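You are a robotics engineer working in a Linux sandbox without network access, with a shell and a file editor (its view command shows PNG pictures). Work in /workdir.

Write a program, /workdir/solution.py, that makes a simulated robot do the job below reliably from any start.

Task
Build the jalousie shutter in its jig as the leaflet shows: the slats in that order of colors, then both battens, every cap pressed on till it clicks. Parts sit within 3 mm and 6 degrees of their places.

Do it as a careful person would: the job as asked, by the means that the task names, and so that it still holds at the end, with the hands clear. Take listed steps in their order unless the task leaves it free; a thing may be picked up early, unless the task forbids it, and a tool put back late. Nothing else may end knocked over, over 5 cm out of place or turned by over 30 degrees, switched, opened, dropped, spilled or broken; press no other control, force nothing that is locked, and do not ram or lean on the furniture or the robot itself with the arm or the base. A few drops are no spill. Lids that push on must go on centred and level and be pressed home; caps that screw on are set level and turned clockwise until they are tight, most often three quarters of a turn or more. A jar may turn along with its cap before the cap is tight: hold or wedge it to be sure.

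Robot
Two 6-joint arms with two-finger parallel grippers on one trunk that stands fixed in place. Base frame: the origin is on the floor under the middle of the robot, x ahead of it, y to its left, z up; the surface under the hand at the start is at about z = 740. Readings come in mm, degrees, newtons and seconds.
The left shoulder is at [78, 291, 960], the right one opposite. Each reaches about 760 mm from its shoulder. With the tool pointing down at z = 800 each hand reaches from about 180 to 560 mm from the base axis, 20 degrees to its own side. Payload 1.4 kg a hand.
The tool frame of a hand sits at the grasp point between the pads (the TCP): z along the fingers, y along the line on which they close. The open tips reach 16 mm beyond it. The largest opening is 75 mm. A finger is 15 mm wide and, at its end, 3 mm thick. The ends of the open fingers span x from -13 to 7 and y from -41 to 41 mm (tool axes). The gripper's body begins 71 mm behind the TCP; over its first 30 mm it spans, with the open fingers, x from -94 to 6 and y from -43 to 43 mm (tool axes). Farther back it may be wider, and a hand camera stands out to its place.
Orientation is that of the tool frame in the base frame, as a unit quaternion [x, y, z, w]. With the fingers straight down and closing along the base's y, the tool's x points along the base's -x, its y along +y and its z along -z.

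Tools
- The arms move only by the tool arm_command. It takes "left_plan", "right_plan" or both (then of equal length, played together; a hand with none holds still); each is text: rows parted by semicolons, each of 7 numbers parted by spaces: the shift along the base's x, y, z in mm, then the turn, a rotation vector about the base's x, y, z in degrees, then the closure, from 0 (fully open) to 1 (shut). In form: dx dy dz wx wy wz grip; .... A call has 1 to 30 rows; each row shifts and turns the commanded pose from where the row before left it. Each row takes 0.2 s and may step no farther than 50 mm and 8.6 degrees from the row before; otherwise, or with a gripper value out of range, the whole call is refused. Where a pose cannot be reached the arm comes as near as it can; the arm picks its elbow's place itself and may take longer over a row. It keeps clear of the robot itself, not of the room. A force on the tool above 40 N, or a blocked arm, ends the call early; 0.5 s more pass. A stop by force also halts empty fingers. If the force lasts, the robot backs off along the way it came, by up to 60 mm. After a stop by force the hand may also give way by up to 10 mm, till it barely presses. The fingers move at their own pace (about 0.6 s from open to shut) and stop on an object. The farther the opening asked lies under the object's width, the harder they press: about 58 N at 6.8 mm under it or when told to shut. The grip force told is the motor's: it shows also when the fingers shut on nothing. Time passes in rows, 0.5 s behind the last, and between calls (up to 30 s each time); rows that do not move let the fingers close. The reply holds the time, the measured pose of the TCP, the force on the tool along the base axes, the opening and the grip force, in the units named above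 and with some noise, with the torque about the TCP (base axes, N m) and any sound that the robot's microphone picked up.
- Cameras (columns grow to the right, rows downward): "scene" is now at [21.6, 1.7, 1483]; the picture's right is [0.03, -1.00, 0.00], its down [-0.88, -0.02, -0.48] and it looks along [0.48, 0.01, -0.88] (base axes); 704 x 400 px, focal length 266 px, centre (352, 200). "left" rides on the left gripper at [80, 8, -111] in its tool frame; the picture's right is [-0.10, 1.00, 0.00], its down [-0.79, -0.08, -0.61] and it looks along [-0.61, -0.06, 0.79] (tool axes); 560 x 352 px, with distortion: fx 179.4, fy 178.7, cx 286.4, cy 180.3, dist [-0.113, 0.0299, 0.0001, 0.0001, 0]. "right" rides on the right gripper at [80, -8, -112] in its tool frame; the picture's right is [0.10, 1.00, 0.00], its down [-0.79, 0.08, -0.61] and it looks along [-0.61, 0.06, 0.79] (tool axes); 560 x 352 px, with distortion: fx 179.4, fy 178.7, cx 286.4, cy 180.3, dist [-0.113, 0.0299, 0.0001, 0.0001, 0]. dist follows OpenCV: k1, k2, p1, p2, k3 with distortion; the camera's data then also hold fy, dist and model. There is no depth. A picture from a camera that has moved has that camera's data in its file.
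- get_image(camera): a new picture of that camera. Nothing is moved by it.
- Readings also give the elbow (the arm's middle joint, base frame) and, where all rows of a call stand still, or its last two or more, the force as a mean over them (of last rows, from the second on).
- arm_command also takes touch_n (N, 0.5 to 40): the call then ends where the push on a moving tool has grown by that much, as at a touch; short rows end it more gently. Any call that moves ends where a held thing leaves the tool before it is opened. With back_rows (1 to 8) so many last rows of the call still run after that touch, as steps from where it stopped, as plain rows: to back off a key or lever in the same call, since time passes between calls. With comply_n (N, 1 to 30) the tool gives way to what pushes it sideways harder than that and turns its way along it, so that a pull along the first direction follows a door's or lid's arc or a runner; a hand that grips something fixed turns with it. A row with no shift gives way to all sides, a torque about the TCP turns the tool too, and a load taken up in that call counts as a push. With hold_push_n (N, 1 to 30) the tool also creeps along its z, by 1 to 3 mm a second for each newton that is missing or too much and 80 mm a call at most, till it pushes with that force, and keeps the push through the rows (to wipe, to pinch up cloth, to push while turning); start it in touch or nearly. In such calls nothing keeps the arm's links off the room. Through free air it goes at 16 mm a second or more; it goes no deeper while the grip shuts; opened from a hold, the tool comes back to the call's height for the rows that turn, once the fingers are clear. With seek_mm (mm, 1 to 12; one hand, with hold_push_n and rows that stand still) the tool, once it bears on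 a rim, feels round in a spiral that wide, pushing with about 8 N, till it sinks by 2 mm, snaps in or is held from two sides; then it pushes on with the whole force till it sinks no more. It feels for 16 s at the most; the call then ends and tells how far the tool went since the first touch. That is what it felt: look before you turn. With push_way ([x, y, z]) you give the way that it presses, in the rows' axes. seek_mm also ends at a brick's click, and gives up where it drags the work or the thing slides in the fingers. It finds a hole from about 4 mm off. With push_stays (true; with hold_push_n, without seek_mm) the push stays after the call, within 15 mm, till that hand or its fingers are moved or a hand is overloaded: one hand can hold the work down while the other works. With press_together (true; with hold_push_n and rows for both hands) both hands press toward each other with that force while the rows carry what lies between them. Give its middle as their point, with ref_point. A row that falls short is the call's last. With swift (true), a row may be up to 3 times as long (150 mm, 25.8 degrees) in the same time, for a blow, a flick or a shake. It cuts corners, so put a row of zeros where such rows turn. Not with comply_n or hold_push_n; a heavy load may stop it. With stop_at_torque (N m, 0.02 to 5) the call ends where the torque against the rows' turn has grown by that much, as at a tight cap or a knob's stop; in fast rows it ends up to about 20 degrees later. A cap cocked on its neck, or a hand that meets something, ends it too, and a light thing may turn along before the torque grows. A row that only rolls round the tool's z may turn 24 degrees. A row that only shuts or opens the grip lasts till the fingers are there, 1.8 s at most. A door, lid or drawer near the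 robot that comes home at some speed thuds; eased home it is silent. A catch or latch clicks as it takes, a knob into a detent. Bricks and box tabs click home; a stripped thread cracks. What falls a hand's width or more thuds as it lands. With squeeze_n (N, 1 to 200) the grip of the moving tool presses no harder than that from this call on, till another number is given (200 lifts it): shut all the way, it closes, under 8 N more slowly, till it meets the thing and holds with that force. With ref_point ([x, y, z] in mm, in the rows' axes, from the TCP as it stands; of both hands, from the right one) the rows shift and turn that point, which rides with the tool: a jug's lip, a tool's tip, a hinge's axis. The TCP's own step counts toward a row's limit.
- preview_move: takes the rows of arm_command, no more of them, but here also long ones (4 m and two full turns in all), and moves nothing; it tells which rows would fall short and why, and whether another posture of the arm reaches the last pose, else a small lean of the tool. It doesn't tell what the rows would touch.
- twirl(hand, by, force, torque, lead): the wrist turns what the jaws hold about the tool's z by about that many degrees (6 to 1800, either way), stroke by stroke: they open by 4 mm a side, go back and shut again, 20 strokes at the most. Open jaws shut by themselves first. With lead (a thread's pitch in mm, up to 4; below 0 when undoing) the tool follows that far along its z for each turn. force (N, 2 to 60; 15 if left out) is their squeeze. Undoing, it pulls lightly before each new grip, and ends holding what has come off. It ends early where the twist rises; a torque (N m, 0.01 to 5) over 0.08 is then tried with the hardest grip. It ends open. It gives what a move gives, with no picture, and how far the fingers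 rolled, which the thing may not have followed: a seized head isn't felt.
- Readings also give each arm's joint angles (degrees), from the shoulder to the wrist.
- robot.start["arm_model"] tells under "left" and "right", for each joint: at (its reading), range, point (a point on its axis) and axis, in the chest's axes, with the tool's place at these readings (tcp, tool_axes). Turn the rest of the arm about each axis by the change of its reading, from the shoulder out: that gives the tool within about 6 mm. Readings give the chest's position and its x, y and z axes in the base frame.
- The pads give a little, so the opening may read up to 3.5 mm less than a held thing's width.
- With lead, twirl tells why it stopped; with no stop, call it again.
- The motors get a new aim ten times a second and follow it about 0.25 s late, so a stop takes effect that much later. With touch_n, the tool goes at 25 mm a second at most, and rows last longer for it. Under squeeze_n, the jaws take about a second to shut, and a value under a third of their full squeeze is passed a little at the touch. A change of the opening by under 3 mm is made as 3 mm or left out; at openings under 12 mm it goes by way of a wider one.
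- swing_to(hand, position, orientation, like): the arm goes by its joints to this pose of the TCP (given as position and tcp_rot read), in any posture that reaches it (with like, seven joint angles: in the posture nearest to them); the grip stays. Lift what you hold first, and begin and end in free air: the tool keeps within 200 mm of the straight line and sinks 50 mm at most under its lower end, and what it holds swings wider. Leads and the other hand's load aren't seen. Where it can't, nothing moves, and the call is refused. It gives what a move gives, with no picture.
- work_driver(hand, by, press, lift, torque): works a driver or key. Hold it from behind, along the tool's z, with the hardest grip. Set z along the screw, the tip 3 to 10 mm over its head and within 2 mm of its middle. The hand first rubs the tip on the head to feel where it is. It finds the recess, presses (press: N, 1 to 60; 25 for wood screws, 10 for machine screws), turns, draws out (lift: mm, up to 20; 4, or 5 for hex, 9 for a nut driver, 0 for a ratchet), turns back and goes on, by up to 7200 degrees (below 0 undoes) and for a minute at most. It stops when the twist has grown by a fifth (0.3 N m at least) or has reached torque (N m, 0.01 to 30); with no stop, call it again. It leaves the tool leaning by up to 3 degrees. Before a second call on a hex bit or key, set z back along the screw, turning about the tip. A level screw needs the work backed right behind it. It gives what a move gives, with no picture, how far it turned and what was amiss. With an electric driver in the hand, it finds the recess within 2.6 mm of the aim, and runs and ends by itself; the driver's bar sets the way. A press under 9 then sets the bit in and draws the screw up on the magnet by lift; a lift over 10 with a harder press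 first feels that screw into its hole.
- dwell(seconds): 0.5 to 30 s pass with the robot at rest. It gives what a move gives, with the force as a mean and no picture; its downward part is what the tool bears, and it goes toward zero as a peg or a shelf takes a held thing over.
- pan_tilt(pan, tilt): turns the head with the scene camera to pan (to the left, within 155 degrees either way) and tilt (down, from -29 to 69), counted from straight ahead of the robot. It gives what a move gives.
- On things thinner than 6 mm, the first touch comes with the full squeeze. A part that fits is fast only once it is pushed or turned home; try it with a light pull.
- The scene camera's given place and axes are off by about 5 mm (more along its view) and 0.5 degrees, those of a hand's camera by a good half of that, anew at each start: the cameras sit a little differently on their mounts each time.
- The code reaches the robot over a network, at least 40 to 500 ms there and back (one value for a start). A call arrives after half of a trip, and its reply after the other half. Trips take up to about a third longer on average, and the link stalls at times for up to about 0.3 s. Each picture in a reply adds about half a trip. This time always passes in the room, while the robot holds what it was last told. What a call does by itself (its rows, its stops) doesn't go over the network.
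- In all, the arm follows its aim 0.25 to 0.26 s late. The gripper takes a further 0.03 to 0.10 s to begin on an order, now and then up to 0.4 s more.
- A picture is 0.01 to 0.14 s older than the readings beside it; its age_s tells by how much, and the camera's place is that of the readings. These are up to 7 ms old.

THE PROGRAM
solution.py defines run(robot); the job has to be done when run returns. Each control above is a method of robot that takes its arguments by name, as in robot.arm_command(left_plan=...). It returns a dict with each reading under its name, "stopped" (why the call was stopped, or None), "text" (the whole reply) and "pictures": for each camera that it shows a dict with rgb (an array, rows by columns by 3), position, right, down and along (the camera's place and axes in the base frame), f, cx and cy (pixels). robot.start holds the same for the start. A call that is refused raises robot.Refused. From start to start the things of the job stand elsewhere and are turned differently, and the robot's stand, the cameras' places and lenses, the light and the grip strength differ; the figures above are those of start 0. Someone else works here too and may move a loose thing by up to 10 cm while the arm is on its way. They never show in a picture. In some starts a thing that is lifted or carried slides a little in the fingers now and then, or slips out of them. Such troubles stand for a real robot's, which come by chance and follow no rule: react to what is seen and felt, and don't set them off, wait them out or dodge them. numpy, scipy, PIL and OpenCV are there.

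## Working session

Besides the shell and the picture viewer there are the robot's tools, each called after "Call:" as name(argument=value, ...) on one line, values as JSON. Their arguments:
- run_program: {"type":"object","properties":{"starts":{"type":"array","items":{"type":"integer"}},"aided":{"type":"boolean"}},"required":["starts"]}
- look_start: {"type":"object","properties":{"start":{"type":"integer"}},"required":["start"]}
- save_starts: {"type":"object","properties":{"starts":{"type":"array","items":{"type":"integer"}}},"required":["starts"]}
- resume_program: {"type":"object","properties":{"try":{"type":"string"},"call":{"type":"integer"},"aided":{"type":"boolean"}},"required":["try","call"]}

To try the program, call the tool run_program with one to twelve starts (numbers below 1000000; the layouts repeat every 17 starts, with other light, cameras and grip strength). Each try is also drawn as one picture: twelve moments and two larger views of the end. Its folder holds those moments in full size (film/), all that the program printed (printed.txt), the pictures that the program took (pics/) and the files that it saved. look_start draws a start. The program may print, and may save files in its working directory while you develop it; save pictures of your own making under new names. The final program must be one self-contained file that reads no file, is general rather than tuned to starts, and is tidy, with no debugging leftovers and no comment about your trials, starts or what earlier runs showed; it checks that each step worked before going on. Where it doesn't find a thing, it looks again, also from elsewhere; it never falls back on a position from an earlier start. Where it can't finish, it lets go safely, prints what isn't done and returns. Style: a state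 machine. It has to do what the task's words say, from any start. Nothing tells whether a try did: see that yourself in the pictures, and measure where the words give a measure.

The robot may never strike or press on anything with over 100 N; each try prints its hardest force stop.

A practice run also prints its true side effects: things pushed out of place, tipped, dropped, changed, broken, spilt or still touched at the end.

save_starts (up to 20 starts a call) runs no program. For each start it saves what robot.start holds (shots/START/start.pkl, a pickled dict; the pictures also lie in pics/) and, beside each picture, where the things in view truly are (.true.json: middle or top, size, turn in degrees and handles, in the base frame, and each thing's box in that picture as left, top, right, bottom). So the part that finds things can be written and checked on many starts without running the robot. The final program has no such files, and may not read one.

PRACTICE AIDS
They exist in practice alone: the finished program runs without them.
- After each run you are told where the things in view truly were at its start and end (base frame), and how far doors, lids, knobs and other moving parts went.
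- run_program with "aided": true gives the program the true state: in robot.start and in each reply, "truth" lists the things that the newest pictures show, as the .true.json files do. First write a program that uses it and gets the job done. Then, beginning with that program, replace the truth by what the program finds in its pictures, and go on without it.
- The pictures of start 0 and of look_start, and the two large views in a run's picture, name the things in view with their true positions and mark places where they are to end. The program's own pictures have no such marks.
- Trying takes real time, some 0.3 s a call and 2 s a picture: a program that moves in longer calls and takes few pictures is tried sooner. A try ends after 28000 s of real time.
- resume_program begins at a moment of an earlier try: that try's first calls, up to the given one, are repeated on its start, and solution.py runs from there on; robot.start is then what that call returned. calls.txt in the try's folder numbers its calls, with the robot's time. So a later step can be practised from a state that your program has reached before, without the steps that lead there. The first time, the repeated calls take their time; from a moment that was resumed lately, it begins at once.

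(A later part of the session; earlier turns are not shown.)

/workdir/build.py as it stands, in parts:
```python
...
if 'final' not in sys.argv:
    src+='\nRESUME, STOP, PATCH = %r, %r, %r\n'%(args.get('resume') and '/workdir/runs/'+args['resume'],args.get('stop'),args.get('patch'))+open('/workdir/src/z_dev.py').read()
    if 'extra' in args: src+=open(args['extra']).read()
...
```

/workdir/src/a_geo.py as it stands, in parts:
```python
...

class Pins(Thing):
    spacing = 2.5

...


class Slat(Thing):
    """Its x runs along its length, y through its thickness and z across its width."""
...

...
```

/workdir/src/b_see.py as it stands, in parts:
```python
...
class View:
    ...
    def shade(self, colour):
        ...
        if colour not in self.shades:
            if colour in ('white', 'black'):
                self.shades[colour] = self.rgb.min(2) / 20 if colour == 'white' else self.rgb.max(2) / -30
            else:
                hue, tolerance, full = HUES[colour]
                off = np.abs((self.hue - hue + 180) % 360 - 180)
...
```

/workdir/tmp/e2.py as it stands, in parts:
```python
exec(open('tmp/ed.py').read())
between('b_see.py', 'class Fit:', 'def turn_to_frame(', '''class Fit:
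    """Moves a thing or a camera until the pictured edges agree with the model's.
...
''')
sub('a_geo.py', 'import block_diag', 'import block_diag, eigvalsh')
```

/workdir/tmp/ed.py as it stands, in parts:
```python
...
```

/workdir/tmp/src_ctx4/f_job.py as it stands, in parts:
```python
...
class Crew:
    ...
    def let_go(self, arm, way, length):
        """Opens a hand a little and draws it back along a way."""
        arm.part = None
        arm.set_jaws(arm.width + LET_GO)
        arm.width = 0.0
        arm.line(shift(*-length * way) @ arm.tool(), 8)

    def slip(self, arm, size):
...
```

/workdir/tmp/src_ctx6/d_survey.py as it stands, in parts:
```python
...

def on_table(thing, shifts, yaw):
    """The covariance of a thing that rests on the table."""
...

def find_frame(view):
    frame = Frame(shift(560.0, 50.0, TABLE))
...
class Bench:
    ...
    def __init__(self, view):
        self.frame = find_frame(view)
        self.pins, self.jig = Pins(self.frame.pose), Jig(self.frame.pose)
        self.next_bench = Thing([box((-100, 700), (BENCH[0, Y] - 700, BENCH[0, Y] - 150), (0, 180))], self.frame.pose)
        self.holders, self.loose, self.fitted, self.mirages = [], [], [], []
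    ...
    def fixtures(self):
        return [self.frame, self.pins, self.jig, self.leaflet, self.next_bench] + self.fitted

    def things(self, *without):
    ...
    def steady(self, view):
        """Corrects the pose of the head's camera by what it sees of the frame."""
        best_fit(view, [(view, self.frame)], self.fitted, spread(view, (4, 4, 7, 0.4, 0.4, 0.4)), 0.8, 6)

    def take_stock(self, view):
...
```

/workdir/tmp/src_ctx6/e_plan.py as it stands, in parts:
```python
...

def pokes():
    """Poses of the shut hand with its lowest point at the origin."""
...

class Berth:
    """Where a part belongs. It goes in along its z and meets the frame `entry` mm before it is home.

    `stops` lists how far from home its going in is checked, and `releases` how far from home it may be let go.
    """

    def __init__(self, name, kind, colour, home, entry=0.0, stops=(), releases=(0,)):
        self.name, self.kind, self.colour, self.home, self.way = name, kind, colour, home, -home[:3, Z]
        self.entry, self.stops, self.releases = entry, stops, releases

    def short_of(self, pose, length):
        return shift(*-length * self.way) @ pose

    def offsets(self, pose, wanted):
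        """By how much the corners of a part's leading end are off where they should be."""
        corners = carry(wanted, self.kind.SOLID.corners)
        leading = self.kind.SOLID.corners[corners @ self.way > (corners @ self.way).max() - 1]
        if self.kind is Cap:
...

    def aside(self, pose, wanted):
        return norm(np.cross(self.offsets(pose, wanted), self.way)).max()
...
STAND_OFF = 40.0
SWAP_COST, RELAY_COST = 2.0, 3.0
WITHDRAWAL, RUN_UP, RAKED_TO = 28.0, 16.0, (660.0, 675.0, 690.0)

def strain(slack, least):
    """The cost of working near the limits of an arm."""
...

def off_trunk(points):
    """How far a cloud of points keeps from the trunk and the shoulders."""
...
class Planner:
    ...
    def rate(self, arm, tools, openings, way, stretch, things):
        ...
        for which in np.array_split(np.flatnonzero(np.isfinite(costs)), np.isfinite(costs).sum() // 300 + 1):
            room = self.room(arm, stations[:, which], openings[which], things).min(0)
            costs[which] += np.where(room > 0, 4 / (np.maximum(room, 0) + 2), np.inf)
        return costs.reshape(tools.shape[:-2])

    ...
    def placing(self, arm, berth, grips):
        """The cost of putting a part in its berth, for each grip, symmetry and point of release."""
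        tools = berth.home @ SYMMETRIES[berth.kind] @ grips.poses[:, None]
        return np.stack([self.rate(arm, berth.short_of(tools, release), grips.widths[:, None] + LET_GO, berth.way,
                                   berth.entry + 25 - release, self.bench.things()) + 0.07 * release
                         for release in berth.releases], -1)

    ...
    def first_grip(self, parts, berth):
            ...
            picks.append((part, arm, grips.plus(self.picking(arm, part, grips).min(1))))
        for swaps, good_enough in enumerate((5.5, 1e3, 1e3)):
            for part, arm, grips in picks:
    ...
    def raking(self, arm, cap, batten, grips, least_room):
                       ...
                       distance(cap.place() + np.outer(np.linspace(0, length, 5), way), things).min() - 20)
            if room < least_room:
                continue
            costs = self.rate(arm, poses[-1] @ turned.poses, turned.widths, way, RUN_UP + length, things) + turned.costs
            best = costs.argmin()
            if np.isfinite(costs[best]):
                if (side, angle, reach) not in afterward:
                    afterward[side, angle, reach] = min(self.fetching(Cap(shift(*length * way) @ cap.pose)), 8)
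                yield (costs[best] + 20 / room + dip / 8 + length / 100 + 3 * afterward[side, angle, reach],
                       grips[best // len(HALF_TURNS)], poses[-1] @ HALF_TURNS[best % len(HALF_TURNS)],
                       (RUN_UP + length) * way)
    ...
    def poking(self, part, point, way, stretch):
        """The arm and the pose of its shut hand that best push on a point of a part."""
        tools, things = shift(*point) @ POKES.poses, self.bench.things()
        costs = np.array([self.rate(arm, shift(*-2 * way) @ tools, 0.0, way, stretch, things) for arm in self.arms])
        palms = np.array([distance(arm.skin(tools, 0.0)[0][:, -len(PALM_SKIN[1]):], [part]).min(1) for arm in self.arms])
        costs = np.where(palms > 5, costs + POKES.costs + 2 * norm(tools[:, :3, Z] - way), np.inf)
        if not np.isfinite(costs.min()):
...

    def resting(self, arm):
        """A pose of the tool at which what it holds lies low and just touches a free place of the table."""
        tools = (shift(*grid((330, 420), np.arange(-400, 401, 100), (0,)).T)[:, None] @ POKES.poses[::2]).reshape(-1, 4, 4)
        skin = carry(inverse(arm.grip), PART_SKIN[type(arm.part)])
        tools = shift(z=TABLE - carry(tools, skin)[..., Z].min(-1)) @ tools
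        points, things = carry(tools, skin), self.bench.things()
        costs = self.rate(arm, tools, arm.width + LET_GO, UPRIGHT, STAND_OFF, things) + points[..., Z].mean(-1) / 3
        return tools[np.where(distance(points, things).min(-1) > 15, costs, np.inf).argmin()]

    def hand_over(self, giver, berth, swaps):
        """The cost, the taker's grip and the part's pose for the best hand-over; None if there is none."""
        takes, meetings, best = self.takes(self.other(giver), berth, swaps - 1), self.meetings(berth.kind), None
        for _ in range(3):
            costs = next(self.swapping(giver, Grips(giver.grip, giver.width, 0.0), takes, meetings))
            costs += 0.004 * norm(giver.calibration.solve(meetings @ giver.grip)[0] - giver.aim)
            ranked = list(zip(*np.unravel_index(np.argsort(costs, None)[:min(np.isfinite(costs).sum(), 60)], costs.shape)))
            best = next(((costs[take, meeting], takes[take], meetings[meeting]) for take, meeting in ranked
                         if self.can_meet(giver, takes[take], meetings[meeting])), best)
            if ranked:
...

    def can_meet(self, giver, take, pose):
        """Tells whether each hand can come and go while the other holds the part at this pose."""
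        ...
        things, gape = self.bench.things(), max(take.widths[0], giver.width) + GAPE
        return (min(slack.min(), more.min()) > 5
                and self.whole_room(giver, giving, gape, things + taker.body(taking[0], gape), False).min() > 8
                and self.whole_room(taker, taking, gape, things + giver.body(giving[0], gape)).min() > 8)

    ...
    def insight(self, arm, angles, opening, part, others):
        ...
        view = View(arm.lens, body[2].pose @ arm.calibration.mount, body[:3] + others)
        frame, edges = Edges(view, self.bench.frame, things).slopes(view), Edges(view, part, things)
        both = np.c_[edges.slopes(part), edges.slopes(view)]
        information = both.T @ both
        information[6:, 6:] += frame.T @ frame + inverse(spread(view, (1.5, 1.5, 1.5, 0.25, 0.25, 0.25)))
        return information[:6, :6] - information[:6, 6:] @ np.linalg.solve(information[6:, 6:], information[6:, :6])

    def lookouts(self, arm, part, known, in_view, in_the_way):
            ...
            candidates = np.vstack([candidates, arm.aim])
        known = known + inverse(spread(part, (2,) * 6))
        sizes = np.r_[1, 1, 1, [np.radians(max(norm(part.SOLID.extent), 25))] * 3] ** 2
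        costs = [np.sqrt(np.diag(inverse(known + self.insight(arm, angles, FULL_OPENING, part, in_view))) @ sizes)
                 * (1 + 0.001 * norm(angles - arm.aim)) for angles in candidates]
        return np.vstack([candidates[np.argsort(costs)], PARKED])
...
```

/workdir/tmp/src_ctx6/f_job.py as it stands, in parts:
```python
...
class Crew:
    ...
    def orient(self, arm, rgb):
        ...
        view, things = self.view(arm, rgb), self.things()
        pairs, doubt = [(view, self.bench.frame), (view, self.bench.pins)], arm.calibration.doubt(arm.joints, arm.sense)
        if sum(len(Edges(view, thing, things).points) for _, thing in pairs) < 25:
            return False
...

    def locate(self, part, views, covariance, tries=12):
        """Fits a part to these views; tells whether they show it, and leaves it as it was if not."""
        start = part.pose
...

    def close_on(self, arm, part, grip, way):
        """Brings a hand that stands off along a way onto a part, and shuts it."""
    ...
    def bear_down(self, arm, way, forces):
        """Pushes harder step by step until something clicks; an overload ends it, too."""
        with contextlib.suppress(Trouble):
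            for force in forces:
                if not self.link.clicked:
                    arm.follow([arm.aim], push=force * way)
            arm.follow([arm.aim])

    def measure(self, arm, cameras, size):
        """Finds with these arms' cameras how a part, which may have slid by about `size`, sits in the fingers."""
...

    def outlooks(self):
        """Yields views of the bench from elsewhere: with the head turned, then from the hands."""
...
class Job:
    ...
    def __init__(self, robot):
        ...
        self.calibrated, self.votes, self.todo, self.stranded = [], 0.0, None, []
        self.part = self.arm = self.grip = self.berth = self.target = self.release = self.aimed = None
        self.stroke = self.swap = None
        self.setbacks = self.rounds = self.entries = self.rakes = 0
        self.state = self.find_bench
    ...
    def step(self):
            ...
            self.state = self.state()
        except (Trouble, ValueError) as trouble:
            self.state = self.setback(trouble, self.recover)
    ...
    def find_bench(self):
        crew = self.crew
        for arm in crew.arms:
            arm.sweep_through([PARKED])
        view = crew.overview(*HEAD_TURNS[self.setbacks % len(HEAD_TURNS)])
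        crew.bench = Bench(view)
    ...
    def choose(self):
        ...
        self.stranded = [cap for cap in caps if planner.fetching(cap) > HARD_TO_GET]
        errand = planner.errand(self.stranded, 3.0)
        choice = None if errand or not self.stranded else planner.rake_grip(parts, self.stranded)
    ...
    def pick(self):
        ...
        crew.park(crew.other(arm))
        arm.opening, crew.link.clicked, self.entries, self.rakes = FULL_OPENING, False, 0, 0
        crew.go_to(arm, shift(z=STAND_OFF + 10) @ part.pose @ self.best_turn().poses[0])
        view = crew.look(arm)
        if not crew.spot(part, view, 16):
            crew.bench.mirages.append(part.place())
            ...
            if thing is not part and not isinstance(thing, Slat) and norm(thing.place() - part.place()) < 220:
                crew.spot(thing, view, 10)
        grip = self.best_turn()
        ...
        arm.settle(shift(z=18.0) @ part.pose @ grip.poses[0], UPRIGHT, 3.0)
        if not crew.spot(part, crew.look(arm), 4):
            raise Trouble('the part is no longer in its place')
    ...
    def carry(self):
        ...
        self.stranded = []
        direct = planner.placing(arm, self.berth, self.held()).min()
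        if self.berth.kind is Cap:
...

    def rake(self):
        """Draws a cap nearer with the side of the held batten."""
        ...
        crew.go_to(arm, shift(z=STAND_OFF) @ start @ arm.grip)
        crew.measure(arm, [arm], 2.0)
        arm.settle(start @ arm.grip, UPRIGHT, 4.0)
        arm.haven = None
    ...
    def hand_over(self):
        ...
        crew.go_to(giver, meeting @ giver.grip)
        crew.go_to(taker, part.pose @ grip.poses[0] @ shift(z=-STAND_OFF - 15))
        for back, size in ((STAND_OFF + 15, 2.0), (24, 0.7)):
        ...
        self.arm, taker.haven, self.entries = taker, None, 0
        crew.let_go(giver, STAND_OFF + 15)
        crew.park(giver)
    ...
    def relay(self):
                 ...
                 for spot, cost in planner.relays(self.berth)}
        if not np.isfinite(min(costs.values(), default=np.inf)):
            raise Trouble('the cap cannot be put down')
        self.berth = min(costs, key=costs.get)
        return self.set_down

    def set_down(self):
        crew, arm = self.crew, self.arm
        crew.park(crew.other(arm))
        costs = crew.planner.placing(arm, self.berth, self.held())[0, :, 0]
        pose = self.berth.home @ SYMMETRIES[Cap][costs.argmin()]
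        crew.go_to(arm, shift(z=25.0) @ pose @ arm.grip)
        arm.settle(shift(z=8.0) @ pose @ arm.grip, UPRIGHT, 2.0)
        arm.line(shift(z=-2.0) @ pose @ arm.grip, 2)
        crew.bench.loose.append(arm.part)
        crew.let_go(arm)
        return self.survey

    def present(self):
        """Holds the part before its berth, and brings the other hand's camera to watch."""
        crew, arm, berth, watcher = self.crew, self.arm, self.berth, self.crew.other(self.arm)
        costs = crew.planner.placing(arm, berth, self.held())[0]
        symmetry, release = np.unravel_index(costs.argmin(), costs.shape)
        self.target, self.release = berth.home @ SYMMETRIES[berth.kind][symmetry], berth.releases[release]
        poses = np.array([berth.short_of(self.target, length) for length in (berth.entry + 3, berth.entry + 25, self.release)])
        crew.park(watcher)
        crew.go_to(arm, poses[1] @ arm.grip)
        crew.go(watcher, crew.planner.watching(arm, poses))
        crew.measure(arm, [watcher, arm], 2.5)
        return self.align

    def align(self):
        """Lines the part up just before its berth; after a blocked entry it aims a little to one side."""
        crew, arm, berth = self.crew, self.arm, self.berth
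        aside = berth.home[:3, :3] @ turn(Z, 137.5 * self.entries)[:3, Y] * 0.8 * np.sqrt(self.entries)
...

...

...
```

View /workdir/tmp/z.png

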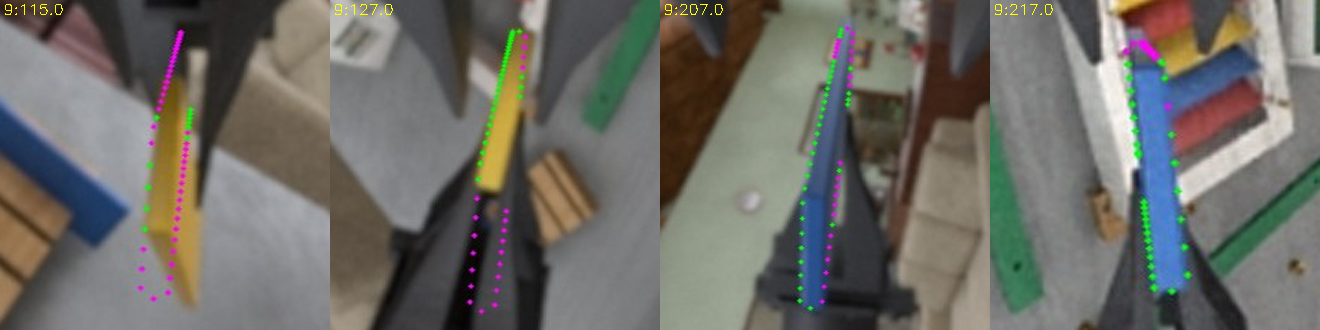

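```bash
cd /workdir; cat > tmp/e3.py <<'EOF'
exec(open('tmp/ed.py').read())
# ---- geometry
between('a_geo.py', 'class Pins(Thing):', 'class Slat(Thing):', '''class Pin(Thing):
    SOLID = lathe([(PIN_RADIUS, FRAME_TOP), (PIN_RADIUS, PIN_TOP - 0.6), (PIN_RADIUS - 0.6, PIN_TOP)], facets=10)
    spacing = 1.6

    def __init__(self, pose):
        super().__init__([self.SOLID], pose, 'bronze')

    def edges(self, eye):
        """From afar it is too thin to be measured."""
        return super().edges(eye) if norm(eye) < 380 else np.zeros((0, 3, 3))


''')
between('b_see.py', "            if colour in ('white', 'black'):", '                hue, tolerance, full', '''            if colour not in HUES:
                self.shades[colour] = {'white': self.rgb.min(2) / 20, 'black': self.rgb.max(2) / -30,
                                       'bronze': self.rgb[..., 2] / -20}[colour]
            else:
''')
# ---- bench
sub('d_survey.py', "        self.pins, self.jig = Pins(self.frame.pose), Jig(self.frame.pose)\n",
 "        self.pins, self.jig = [Pin(self.frame.pose @ shift(x, y)) for x, y in PINS], Jig(self.frame.pose)\n")
sub('d_survey.py', '''        return [self.frame, self.pins, self.jig, self.leaflet, self.next_bench] + self.fitted
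''', '''        return [self.frame, self.jig, self.leaflet, self.next_bench] + self.pins + self.fitted

    def landmarks(self):
        return [self.frame] + self.pins + [part for part in self.fitted if isinstance(part, Batten)]

    def add_fitted(self, part):
        self.fitted.append(part)
        if isinstance(part, Batten):
            self.frame.marks = self.frame.marks[distance(carry(self.frame.pose, self.frame.marks[:, 0]), [part]) > 1.5]
''')
sub('d_survey.py', '''        best_fit(view, [(view, self.frame)], self.fitted, spread(view, (4, 4, 7, 0.4, 0.4, 0.4)), 0.8, 6)
''', '''        pairs = [(view, mark) for mark in self.landmarks()]
        best_fit(view, pairs, self.fixtures(), spread(view, (4, 4, 7, 0.4, 0.4, 0.4)), 0.8, 6)
''')
between('d_survey.py', 'def on_table(', 'def find_frame(', '')
# ---- planning
between('e_plan.py', 'def pokes():', 'class Berth:', '''def postures():
    """Poses of the hand at every heading and lean, with the edge of its fingertips at the origin."""
    heading, lean = grid(np.arange(0, 360, 15), np.arange(-45, 61, 7.5)).T
    return Grips(turn(Z, heading) @ turn(Y, -lean) @ DOWN @ shift(*-TIP[(lean >= 0) * 1].T), 0.0, (lean / 30) ** 2)


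HALF_TURNS = np.array([np.eye(4)] + [turn(axis, 180.0) for axis in (Z, X, Y)])
GRIPS = {Slat: slat_grips(), Batten: batten_grips(), Cap: cap_grips()}
POSTURES = postures()
PART_SKIN = {kind: kind.SOLID.skin(14) for kind in GRIPS}
SYMMETRIES = {Slat: HALF_TURNS, Batten: HALF_TURNS, Cap: turn(Z, np.arange(0.0, 360.0, 5.0))}
MOUTH = np.array([[0.0, 0.0, -CAP_HEIGHT / 2]])


''')
between('e_plan.py', '''    `stops` lists how far''', '    def short_of(', '''    `stops` lists how far from home its going in is checked, and `releases` how far from home it may be let go.
    `targets` are the poses that will do; a cap may come a little tilted, since it rights itself.
    """

    def __init__(self, name, kind, colour, home, entry=0.0, stops=(), releases=(0,)):
        self.name, self.kind, self.colour, self.home, self.way = name, kind, colour, home, -home[:3, Z]
        self.entry, self.stops, self.releases = entry, stops, releases
        self.targets, self.costs = home @ HALF_TURNS, np.zeros(len(HALF_TURNS))
        if kind is Cap:
            heading, tilt = grid(np.arange(0, 360, 6 if entry else 12), (0, -7, 7)).T
            self.targets = home @ shift(*MOUTH[0]) @ turn(Z, heading) @ turn(Y, tilt) @ shift(*-MOUTH[0])
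            self.costs = (tilt / 5) ** 2

''')
between('e_plan.py', "        corners = carry(wanted, self.kind.SOLID.corners)", '    def aside(', '''        depths = carry(wanted, self.kind.SOLID.corners) @ self.way
        leading = MOUTH if self.kind is Cap else self.kind.SOLID.corners[depths > depths.max() - 1]
        return carry(pose, leading) - carry(wanted, leading)

''')
sub('e_plan.py', 'SWAP_COST, RELAY_COST = 2.0, 3.0', 'SWAP_COST, RELAY_COST, LAST_RESORT = 2.0, 3.0, 40.0')
between('e_plan.py', 'def strain(', 'def off_trunk(', '''def strain(spare, least, weight=18.0):
    """The cost of working with this much to spare; a little less than the least is a last resort."""
    return np.select([spare > least, spare > least - 1.5], [weight / (np.maximum(spare, 0) + 2), LAST_RESORT], np.inf)


''')
sub('e_plan.py', '''            room = self.room(arm, stations[:, which], openings[which], things).min(0)
            costs[which] += np.where(room > 0, 4 / (np.maximum(room, 0) + 2), np.inf)
''', '''            costs[which] += strain(self.room(arm, stations[:, which], openings[which], things).min(0), 0.0, 4.0)
''')
sub('e_plan.py', '''for each grip, symmetry and point of release."""
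        tools = berth.home @ SYMMETRIES[berth.kind] @ grips.poses[:, None]
        return np.stack([self.rate(arm, berth.short_of(tools, release), grips.widths[:, None] + LET_GO, berth.way,
                                   berth.entry + 25 - release, self.bench.things()) + 0.07 * release
''', '''for each grip, target and point of release."""
        tools = berth.targets @ grips.poses[:, None]
        return np.stack([self.rate(arm, berth.short_of(tools, release), grips.widths[:, None] + LET_GO, berth.way,
                                   berth.entry + 25 - release, self.bench.things()) + berth.costs + 0.07 * release
''')
sub('e_plan.py', 'enumerate((5.5, 1e3, 1e3))', 'enumerate((5.5, LAST_RESORT, np.inf))')
sub('e_plan.py', '''            if room < least_room:
                continue
            costs = self.rate(arm, poses[-1] @ turned.poses, turned.widths, way, RUN_UP + length, things) + turned.costs
            best = costs.argmin()
            if np.isfinite(costs[best]):
                if (side, angle, reach) not in afterward:
                    afterward[side, angle, reach] = min(self.fetching(Cap(shift(*length * way) @ cap.pose)), 8)
                yield (''', '''            if room < least_room:
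                continue
            costs = self.rate(arm, poses[[0, -1], None] @ turned.poses, turned.widths, UPRIGHT, STAND_OFF, things).max(0)
            costs += turned.costs
            best = costs.argmin()
            if np.isfinite(costs[best]) and (side, angle, reach) not in afterward:
                afterward[side, angle, reach] = self.fetching(Cap(shift(*length * way) @ cap.pose))
            if np.isfinite(costs[best]) and afterward[side, angle, reach] < LAST_RESORT:
                yield (''')
sub('e_plan.py', "shift(*point) @ POKES.poses, self.bench.things()", "shift(*point) @ POSTURES.poses, self.bench.things()")
sub('e_plan.py', "costs + POKES.costs + 2", "costs + POSTURES.costs + 2")
between('e_plan.py', '    def resting(self, arm):', '    def hand_over(', '''    def resting(self, arm):
        """A pose of the tool at which what it holds lies low over a free place of the table; a cap stands upright."""
        places = shift(*grid((330, 420), np.arange(-400, 401, 100), (0,)).T)
        tools = (places[:, None] @ POSTURES.poses).reshape(-1, 4, 4)
        skin = carry(inverse(arm.grip), PART_SKIN[type(arm.part)])
        tools = shift(z=TABLE - np.minimum(carry(tools, skin)[..., Z].min(-1), -1.0)) @ tools
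        points, things = carry(tools, skin), self.bench.things()
        costs = self.rate(arm, tools, arm.width + LET_GO, UPRIGHT, STAND_OFF, things) + points[..., Z].mean(-1) / 3
        costs += 15 * norm((tools @ inverse(arm.grip))[:, :3, Z] + UPRIGHT) * isinstance(arm.part, Cap)
        costs[distance(points, things).min(-1) < (35 if isinstance(arm.part, Cap) else 15)] = np.inf
        if not np.isfinite(costs.min()):
            raise Trouble('there is no place to put the part down')
        return tools[costs.argmin()]

''')
sub('e_plan.py', '''        frame, edges = Edges(view, self.bench.frame, things).slopes(view), Edges(view, part, things)
        both = np.c_[edges.slopes(part), edges.slopes(view)]
        information = both.T @ both
        information[6:, 6:] += frame.T @ frame + inverse(spread(view, (1.5, 1.5, 1.5, 0.25, 0.25, 0.25)))
''', '''        marks = np.vstack([Edges(view, mark, things).slopes(view) for mark in self.bench.landmarks()])
        edges = Edges(view, part, things)
        both = np.c_[edges.slopes(part), edges.slopes(view), np.ones(len(edges.points))] / edges.tolerances[:, None]
        information = both.T @ both
        information[6:, 6:] += block_diag(marks.T @ marks + inverse(spread(view, (2, 2, 2, 0.3, 0.3, 0.3))), FRINGE ** -2)
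''')
sub('e_plan.py', '''        known = known + inverse(spread(part, (2,) * 6))
        sizes = np.r_[1, 1, 1, [np.radians(max(norm(part.SOLID.extent), 25))] * 3] ** 2
''', '''        known = known + inverse(spread(part, (2,) * 6))
        sizes = np.r_[1, 1, 1, [np.radians(0.7 * part.SOLID.extent[X])] * 3] ** 2
''')
sub('e_plan.py', "* (1 + 0.001 * norm(angles - arm.aim))", "* (1 + 0.0006 * norm(angles - arm.aim))")
# ---- crew
sub('f_job.py', '''        pairs, doubt = [(view, self.bench.frame), (view, self.bench.pins)], arm.calibration.doubt(arm.joints, arm.sense)
''', '''        pairs, doubt = [(view, mark) for mark in self.bench.landmarks()], arm.calibration.doubt(arm.joints, arm.sense)
''')
between('f_job.py', '    def locate(self', '    def close_on(', '''    def locate(self, part, views, covariances, enough=0.8):
        """Fits a part to these views within ever wider bounds; tells whether they show it, and leaves it if not."""
        start, best = part.pose, None
        for rank, covariance in enumerate(covariances):
            if best is None or best.merit < enough:
                part.pose = start
                fit = best_fit(part, [(view, part) for view in views], self.things(), covariance, 0.8, 8 + 10 * rank)
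                best = fit if best is None or fit.merit > best.merit + 0.04 else best
        seen = best.count >= 8 and best.share >= 0.55
        part.pose = best.pose if seen else start
        return seen

    def spot(self, part, view, *sizes):
        """Finds a resting part again, by about these sizes from where it was; its holder moves with it."""
        start = part.pose
        if not self.locate(part, [view], [spread(part, (size, size, 1, 0.3, 0.3, 0.4 * size)) for size in sizes], 0.6):
            return False
        if isinstance(part, Slat) and part.stands():
            for thing in self.bench.holders + self.bench.loose:
                if isinstance(thing, Holder) or (isinstance(thing, Slat) and thing.stands() and thing is not part):
                    thing.pose = part.pose @ inverse(start) @ thing.pose
        return True

''')
sub('f_job.py', '''        """Pushes harder step by step until something clicks; an overload ends it, too."""
        with contextlib.suppress(Trouble):
            for force in forces:
                if not self.link.clicked:
''', '''        """Pushes harder step by step until something clicks; sliding off or an overload ends it, too."""
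        start = arm.tool()
        with contextlib.suppress(Trouble):
            for force in forces:
                if not self.link.clicked and norm(np.cross(difference(start, arm.tool())[:3], way)) < 4:
''')
between('f_job.py', '    def measure(self', '    def outlooks(', '''    def put_down(self, arm):
        """Lays what a hand holds on a free place of the table."""
        tool = self.planner.resting(arm)
        self.go_to(arm, shift(z=STAND_OFF) @ tool)
        arm.settle(shift(z=8.0) @ tool, UPRIGHT, 2.0)
        arm.line(shift(z=-1.0) @ tool, 2)
        self.let_go(arm)

    def measure(self, arm, cameras, size):
        """Finds with these arms' cameras how a part, which may have slid by about `size`, sits in the fingers."""
        views, part, pad = [self.look(each) for each in cameras], arm.part, arm.tool() @ shift(*PAD)
        covariances = [spread(part, (slide, 0.8, slide, roll, swivel, roll), pad) for slide, roll, swivel in
                       ((size, 1.2, size * (0.6 if isinstance(part, Cap) else 1.5)), (6, 3, 9), (12, 6, 18))]
        if arm not in cameras:
            covariances = [each + spread(part, (size,) * 3 + (0.5,) * 3) for each in covariances]
        if isinstance(part, Cap):
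            for view in views:
                self.sight_on(view, min(self.bench.pins, key=lambda pin: norm(pin.place() - part.place())))
        if not self.locate(part, views, covariances, 0.55 if isinstance(part, Cap) else 0.8):
            raise Trouble('the part is not seen in the hand')
        arm.grip = inverse(part.pose) @ arm.tool()

    def sight_on(self, view, pin):
        """Turns a view a little, so that it shows a pin just where it is."""
        start = view.pose
        fit = best_fit(view, [(view, pin)], self.things(), spread(view, (0.01,) * 3 + (0.45, 0.45, 0.01)), 0.8, 10)
        if fit.count < 5 or fit.share < 0.55:
            view.pose = start

    def refine(self, arm, watcher, size):
        """Corrects, where the other hand's camera can, by how much a held part seems off from there."""
        if self.locate(arm.part, [self.look(watcher)], [spread(arm.part, (size,) * 3 + (0.3 * size,) * 3)]):
            arm.grip = inverse(arm.part.pose) @ arm.tool()

''')
# ---- job
sub('f_job.py', "self.entries = self.rakes = 0", "self.tries = self.entries = self.rakes = 0")
sub('f_job.py', "except (Trouble, ValueError) as trouble:", "except (Trouble, ValueError, cv2.error) as trouble:")
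sub('f_job.py', "errand = planner.errand(self.stranded, 3.0)", "errand = planner.errand(self.stranded, 12.0 if self.setbacks < 3 else 3.0)")
sub('f_job.py', "crew.link.clicked, self.entries, self.rakes = FULL_OPENING, False, 0, 0", "crew.link.clicked = FULL_OPENING, False\n        self.tries = self.entries = self.rakes = 0")
sub('f_job.py', "crew.spot(part, view, 16)", "crew.spot(part, view, 3.0, 8.0)")
sub('f_job.py', "crew.spot(thing, view, 10)", "crew.spot(thing, view, 2.5)")
sub('f_job.py', "crew.spot(part, crew.look(arm), 4)", "crew.spot(part, crew.look(arm), 1.5, 5.0)")
between('f_job.py', "        direct = planner.placing(arm, self.berth, self.held()).min()", '    def rake(', '''        direct, weary = planner.placing(arm, self.berth, self.held()).min(), self.tries >= 3
        if self.berth.kind is Cap:
            return self.present if np.isfinite(direct) and not weary else self.relay
        self.swap = None if direct < 5 and not weary else planner.hand_over(arm, self.berth, 1)
        if np.isfinite(direct) and (self.swap is None or (direct < self.swap[0] + 1 and not weary)):
            return self.present
        self.swap = self.swap or planner.hand_over(arm, self.berth, 2)
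        if self.swap is None:
            return self.setback('the part cannot be passed on', self.put_aside if self.setbacks % 3 == 2 else self.carry)
        return self.hand_over

''')
sub('f_job.py', '''        crew.measure(arm, [arm], 2.0)
        arm.settle(start''', '''        crew.refine(arm, arm, 2.0)
        arm.settle(start''')
sub('f_job.py', '''"""Corrects, where the other hand's camera can, by how much a held part seems off from there."""''', '''"""Makes a small correction to a held part's pose, if a hand's camera shows the part well enough."""''')
between('f_job.py', "        crew.go_to(taker, part.pose @ grip.poses[0] @ shift(z=-STAND_OFF - 15))", "        crew.let_go(giver", '''        crew.go(taker, crew.planner.lookouts(taker, part, np.zeros((6, 6)), giver.body(), giver.body()))
        crew.measure(giver, [taker], 3.0)
        if not crew.planner.can_meet(giver, grip, part.pose, 2):
            raise Trouble('the part does not sit in the hand as planned')
        crew.go_to(taker, part.pose @ grip.poses[0] @ shift(z=-STAND_OFF - 15))
        for back, size in ((STAND_OFF + 15, 3.0), (24, 1.5)):
            tool = part.pose @ grip.poses[0]
            taker.settle(tool @ shift(z=-back), tool[:3, Z], 3.0)
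            crew.refine(giver, taker, size)
            taker.opening = grip.widths[0] + GAPE
        crew.close_on(taker, part, grip, tool[:3, Z])
        self.arm, taker.haven, self.tries, self.entries = taker, None, 0, 0
''')
sub('e_plan.py', "if self.can_meet(giver, takes[take], meetings[meeting])), best)", "if self.can_meet(giver, takes[take], meetings[meeting], 9)), best)")
sub('e_plan.py', "def can_meet(self, giver, take, pose):", "def can_meet(self, giver, take, pose, spare):")
sub('e_plan.py', "min(slack.min(), more.min()) > 5\n", "min(slack.min(), more.min()) > spare\n")
sub('e_plan.py', "False).min() > 8\n", "False).min() > spare\n")
sub('e_plan.py', "giver.body(giving[0], gape)).min() > 8)", "giver.body(giving[0], gape)).min() > spare)")
between('f_job.py', "        if not np.isfinite(min(costs.values(), default=np.inf)):", "    def align(self):", '''        if not np.isfinite(min(costs.values(), default=np.inf)):
            return self.put_aside
        self.berth = min(costs, key=costs.get)
        return self.set_down

    def set_down(self):
        crew, arm = self.crew, self.arm
        crew.park(crew.other(arm))
        costs = crew.planner.placing(arm, self.berth, self.held())[0, :, 0]
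        if not np.isfinite(costs.min()):
            return self.put_aside
        tool = self.berth.targets[costs.argmin()] @ arm.grip
        crew.put_down(arm, tool)
        return self.survey

    def put_aside(self):
        """Puts a part down wherever it can be, to take it anew."""
        self.crew.park(self.crew.other(self.arm))
        self.crew.put_down(self.arm, self.crew.planner.resting(self.arm))
        return self.survey

    def present(self):
        """Holds the part before its berth, and brings the other hand's camera to watch."""
        crew, arm, berth, watcher = self.crew, self.arm, self.berth, self.crew.other(self.arm)
        self.tries += 1
        self.target = berth.targets[crew.planner.placing(arm, berth, self.held())[0].min(1).argmin()]
        lengths = berth.entry + 3, berth.entry + 25, self.release()
        poses = np.array([berth.short_of(self.target, length) for length in lengths])
        crew.park(watcher)
        crew.go_to(arm, poses[1] @ arm.grip)
        crew.go(watcher, crew.planner.watching(arm, poses))
        crew.measure(arm, [watcher, arm], 2.5)
        self.release()
        return self.align

    def release(self):
        """How far from home the part is best let go, as it now sits in the hand."""
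        costs = self.crew.planner.placing(self.arm, self.berth, self.held())[0]
        costs = costs[gap(self.berth.targets, self.target)[1].argmin()]
        if not np.isfinite(costs.min()):
            raise Trouble('the hand has no room with the part as it sits')
        return self.berth.releases[costs.argmin()]

''')
between('f_job.py', "    def put_down(self, arm):", "    def measure(", '''    def put_down(self, arm, tool):
        """Lowers a hand to a pose at which what it holds rests on the table, and lets go."""
        self.go_to(arm, shift(z=25.0) @ tool)
        arm.settle(shift(z=8.0) @ tool, UPRIGHT, 2.0)
        arm.line(shift(z=-2.0) @ tool, 2)
        self.bench.loose.append(arm.part)
        self.let_go(arm)

''')
sub('f_job.py', "self.target = self.release = self.aimed = None", "self.target = self.aimed = None")
sub('f_job.py', "berth.short_of(self.target, self.release) @ arm.grip, 3)", "berth.short_of(self.target, self.release()) @ arm.grip, 3)")
sub('f_job.py', "arm.lag(berth.way) > 5.5 and", "arm.lag(berth.way) > 4.2 and")
sub('f_job.py', '''        self.part.pose, self.target, self.setbacks, self.rounds = self.target, None, 0, 0
        self.crew.bench.fitted.append(self.part)
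''', '''        self.part.pose, self.target, self.setbacks, self.rounds = self.berth.home, None, 0, 0
        self.crew.bench.add_fitted(self.part)
''')
sub('f_job.py', '''        self.accept()
        crew.let_go(arm)
        return self.survey
''', '''        arm.part = None
        self.accept()
        crew.let_go(arm)
        return self.survey
''')
sub('f_job.py', '''                    tool = crew.planner.resting(arm)
                    crew.go_to(arm, shift(z=STAND_OFF) @ tool)
                    arm.line(tool, 3)
                    crew.let_go(arm)
''', '''                    crew.put_down(arm, crew.planner.resting(arm))
''')
sub('f_job.py', "        for arm in crew.arms:\n            with contextlib.suppress(Trouble, ValueError):\n                crew.draw_back(arm)", "        for arm in crew.arms * 2:\n            with contextlib.suppress(Trouble, ValueError):\n                crew.draw_back(arm)")
sub('f_job.py', "        tool = self.berth.targets[costs.argmin()] @ arm.grip\n        crew.put_down(arm, tool)\n", "        crew.put_down(arm, self.berth.targets[costs.argmin()] @ arm.grip)\n")
# ---- dev
sub('z_dev.py', "def locate(self, part, views, covariance, tries=12):\n    r = _locate(self, part, views, covariance, tries)", "def locate(self, part, views, *a):\n    r = _locate(self, part, views, *a)")
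sub('z_dev.py', "n=%d share=%.2f' % (DEV['n'], kind, fit.count, fit.share)", "n=%d share=%.2f merit=%.2f' % (DEV['n'], kind, fit.count, fit.share, fit.merit)")
sub('z_dev.py', "each = [(int(((np.abs(e.offsets) < .8) & (e.trust > .25)).sum()), len(e.points)) for e in fit.edges]", "each = [(int(((np.abs(e.offsets) < 1.15 * e.tolerances) & (e.trust > .25)).sum()), len(e.points)) for e in fit.edges if len(e.points)]")
sub('z_dev.py', "for p, o, t in zip(e.pixels, e.offsets, e.trust):", "for p, o, t in zip(e.pixels, e.offsets / e.tolerances * .7, e.trust):")
sub('z_dev.py', "except ValueError: dlog", "except (ValueError, cv2.error): dlog")
EOF
python3 tmp/e3.py && python3 build.py; grep -n "Pins\|POKES\|on_table\|SYMMETRIES" src/[a-h]_*.py | cut -c1-140; sed -n 1,60p tmp/t13.py; ls tmp/*.py | tr '\n' ' '
```

```text
2342 lines
src/e_plan.py:80:SYMMETRIES = {Slat: HALF_TURNS, Batten: HALF_TURNS, Cap: turn(Z, np.arange(0.0, 360.0, 5.0))}
src/e_plan.py:202:        tools = part.pose @ SYMMETRIES[type(part)] @ grips.poses[:, None]
src/e_plan.py:235:        return self.onward(taker, berth, grips, swaps).shortlist(24, self.chance).under(SYMMETRIES[berth.kind])
src/f_job.py:376:        return self.grip.under(SYMMETRIES[type(self.part)])[costs.argmin()]
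import os
from common import *
exec(load_src('a_geo','b_see','c_kin','d_survey','e_plan'))
class R: pass
def setup(s):
    L=survey_log(s); l=[l for l in L if l['name']=='get_image']; p=l[0]['r']['pictures']['scene']; v=View(Lens(p),camera_pose(p),[],p['rgb'])
    rob=R(); rob.start=dict(l[0]['state'],pictures={x['kw']['camera']:x['r']['pictures'][x['kw']['camera']] for x in l})
    link=Link(rob); arms=[Arm(link,'left'),Arm(link,'right')]
    b=Bench(v); b.take_stock(v)
    order=[SLAT_COLOURS[k] for k in b.read_order(v).argmax(1)]
    d=shift(*np.r_[np.round((b.frame.place()[:2]-(545,30))/50)*50+(545,30)-b.frame.place()[:2],0])
    for t in b.things(): t.pose=d@t.pose
    for a in arms: a.aim=a.joints=PARKED
    return b,arms,Planner(arms,b,np.random.default_rng(1)),order
def desc(g):
    P=g.poses[0]; pad=carry(P,PAD[None])[0]
    if g.widths[0]==9: return 'FACE'
    return 'x%.0f l%.0f r%.0f'%(pad[0],np.degrees(np.arcsin(P[0,2])),np.degrees(np.arcsin(P[2,1])))
if __name__=='__main__':
  for s in map(int,sys.argv[1:]):
    b,arms,pl,order=setup(s); line='== %d %s %s'%(s,b.frame.place()[:2],''.join(type(p).__name__[0] for p in b.loose)); T=time.time()
    todo=berths(b.frame,order)
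    for berth in todo:
        parts=[p for p in b.loose if p.colour==berth.colour][:4]; pl.spots={}; txt=''
        if berth.kind is Slat and 'S' not in os.environ: parts[0].pose=berth.home; b.loose.remove(parts[0]); b.fitted.append(parts[0]); continue
        aw=[c for c in b.loose if berth.kind is Batten and isinstance(c,Cap) and pl.fetching(c)>3.5]
        for cap in aw[:]:
            c=min(pl.picking(a,cap,pl.grips(a,Cap)).min() for a in arms)
            if c<4.5: txt+='FETCH(%.1f %s) '%(c,cap.place()[:2].round()); cap.pose=b.frame.pose@shift(-200,-90,7); aw.remove(cap)
        o=aw and pl.rake_grip(parts,aw)
        if aw: txt+='aw%s '%[c.place()[:2].round().tolist() for c in aw]
        if o:
            for cap in aw:
                c,_,tool,stroke=min(pl.raking(o[1],cap,o[0],o[2],1),key=lambda x:x[0],default=(np.inf,)*4)
                if np.isfinite(c): cap.pose=shift(*stroke-16*unit(stroke))@cap.pose; txt+='RAKE(%.1f %s f%.1f -> r%.0f) '%(c,stroke[:2].round(),pl.fetching(cap),norm((cap.place()-shoulder(1))[:2]))
        o=o or pl.first_grip(parts,berth); part=o[0] if o else parts[0]
        if o is None: line+='\n   '+berth.name+' IMPOSSIBLE %s'%[p.place().round() for p in parts]; part.pose=berth.home; b.loose.remove(part); b.fitted.append(part); continue
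        arm,g=o[1:]; b.loose.remove(part); arm.part,arm.grip,arm.width=part,g.poses[0],g.widths[0]; txt+=f'{arm.name[0].upper()} {desc(g)}'
        for hop in range(3):
            pc=pl.placing(arm,berth,Grips(arm.grip,arm.width,0.))[0]
            h=None if berth.kind is Cap or pc.min()<5 else (pl.hand_over(arm,berth,1) or (None if np.isfinite(pc.min()) else pl.hand_over(arm,berth,2)))
            if h is None or pc.min()<h[0]+1: txt+=' p%.1f@%s'%(pc.min(),berth.releases[pc.min(0).argmin()]); break
            arm.part=None; arm=pl.other(arm); arm.part,arm.grip,arm.width=part,h[1].poses[0],h[1].widths[0]; txt+=f' ->{arm.name[0].upper()} {desc(h[1])}'
        arm.part=None; part.pose=berth.home; b.fitted.append(part)
        line+=('\n   ' if berth.name in('slat 1',) else ' | ')+'%.0f '%g.costs[0]+txt
    print(line,'%.0fs'%(time.time()-T),flush=True)
tmp/ba0.py tmp/ck.py tmp/common.py tmp/draw.py tmp/e1.py tmp/e2.py tmp/e3.py tmp/e4.py tmp/ed.py tmp/ed0.py tmp/fing.py tmp/fit1.py tmp/fit2.py tmp/fit3.py tmp/lag.py tmp/lay.py tmp/reach.py tmp/stiff.py tmp/t1.py tmp/t10.py tmp/t11.py tmp/t12.py tmp/t13.py tmp/t14.py tmp/t15.py tmp/t16.py tmp/t17.py tmp/t2.py tmp/t20.py tmp/t21.py tmp/t22.py tmp/t23.py tmp/t24.py tmp/t25.py tmp/t3.py tmp/t30.py tmp/t31.py tmp/t32.py tmp/t33.py tmp/t4.py tmp/t40.py tmp/t41.py tmp/t42.py tmp/t43.py tmp/t44.py tmp/t45.py tmp/t5.py tmp/t6.py tmp/t7.py tmp/t8.py tmp/t9.py tmp/x1.py 
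```

```bash
cd /workdir; python3 - <<'EOF'
exec(open('tmp/ed.py').read())
sub('f_job.py', "        arm.part = None\n        self.accept()\n", "        self.accept()\n")
EOF
python3 build.py; cd tmp; sed -i 's/if c<4.5:/if c<12:/' t13.py; export OMP_NUM_THREADS=1; (python3 t13.py 3 6 9 1 > o1.txt 2>&1) & python3 t13.py 7 4 5 15 > o2.txt 2>&1; wait; cat o1.txt o2.txt | cut -c1-520
```

```text
2341 lines
== 3 [595. 130.] SSSSSSBBCCCC | 2 aw[[774.0, -265.0], [768.0, -176.0]] RAKE(7.5 [-68.  98.] f0.8 -> r666) RAKE(12.8 [ -33. -185.] f1.0 -> r679) R x-40 l48 r0 ->L FACE p3.5@12 | 3 R x-40 l48 r0 p1.5@5 | 4 L x0 l51 r0 p1.6@0 | 6 R x0 l20 r0 pinf@0 | 3 R x0 l49 r0 p1.0@0 | 6 R x0 l53 r0 p3.4@0 8s
== 6 [545. -20.] SSSSSSBBCCCC | 9 FETCH(2.4 [ 719. -121.]) R x-40 l24 r0 ->L x60 l-56 r15 p2.0@2 | 2 R x0 l24 r0 p1.3@5 | 2 R x0 l35 r0 p1.2@0 | 2 L x0 l40 r0 p1.1@0 | 2 R x0 l20 r0 p1.1@0 | 2 L x0 l25 r0 p1.0@0 5s
== 9 [645. -20.] SSSSSSBBCCCC | 10 L x0 l24 r0 ->R FACE p3.5@12 | 3 R x-20 l48 r0 p1.6@5 | 4 R x0 l53 r0 p1.8@0 | 9 R x0 l15 r0 pinf@0 | 2 R x0 l25 r0 p1.1@0 | 5 R x0 l54 r0 p1.0@0 2s
== 1 [545. 180.] SSSSSSBBCCCC | 9 R x-40 l24 r0 ->L x40 l32 r-15 p2.2@2 | 3 R x-20 l48 r0 p1.4@5 | 3 L x0 l46 r0 p1.0@0 | 4 L x0 l54 r0 p1.0@0 | 2 R x0 l25 r0 p1.2@0 | 6 R x0 l25 r0 pinf@0 4s
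== 7 [595. -70.] SSSSSSBBCCCC | 4 aw[[796.0, -322.0]] RAKE(16.5 [-53.  78.] f2.1 -> r693) R x-120 l48 r0 ->L FACE p3.1@12 | 2 R x0 l24 r0 p1.4@5 | 3 R x0 l45 r0 p1.1@0 | 6 R x0 l50 r0 p3.8@0 | 2 R x0 l30 r0 p1.0@0 | 5 R x0 l54 r0 p1.0@0 4s
== 4 [595. 130.] SSSSSSBBCCCCC | 10 FETCH(3.8 [ 751. -139.]) R x0 l8 r0 ->L FACE p3.6@12 | 6 R x-20 l0 r0 ->L x40 l-32 r0 p1.4@5 | 4 L x0 l51 r0 p1.6@0 | 3 L x0 l40 r0 p1.3@0 | 2 L x0 l25 r0 p1.1@0 | 6 R x0 l51 r0 p3.5@0 5s
== 5 [595.  30.] SSSSSSBBCCCC | 10 R x0 l24 r0 ->L FACE p3.1@12 | 2 R x-20 l40 r0 p1.3@5 | 3 R x0 l48 r0 p1.3@0 | 7 R x0 l15 r0 pinf@0 | 2 R x0 l25 r0 p1.1@0 | 3 R x0 l45 r0 p1.2@0 2s
== 15 [595.  30.] SSSSSSBBCCCC | 10 R x0 l24 r0 ->L FACE p3.5@12 | 2 R x-20 l40 r0 p1.3@5 | 3 R x0 l48 r0 p1.3@0 | 3 L x0 l46 r0 p1.2@0 | 2 R x0 l20 r0 p1.1@0 | 3 R x0 l45 r0 p1.2@0 3s
```

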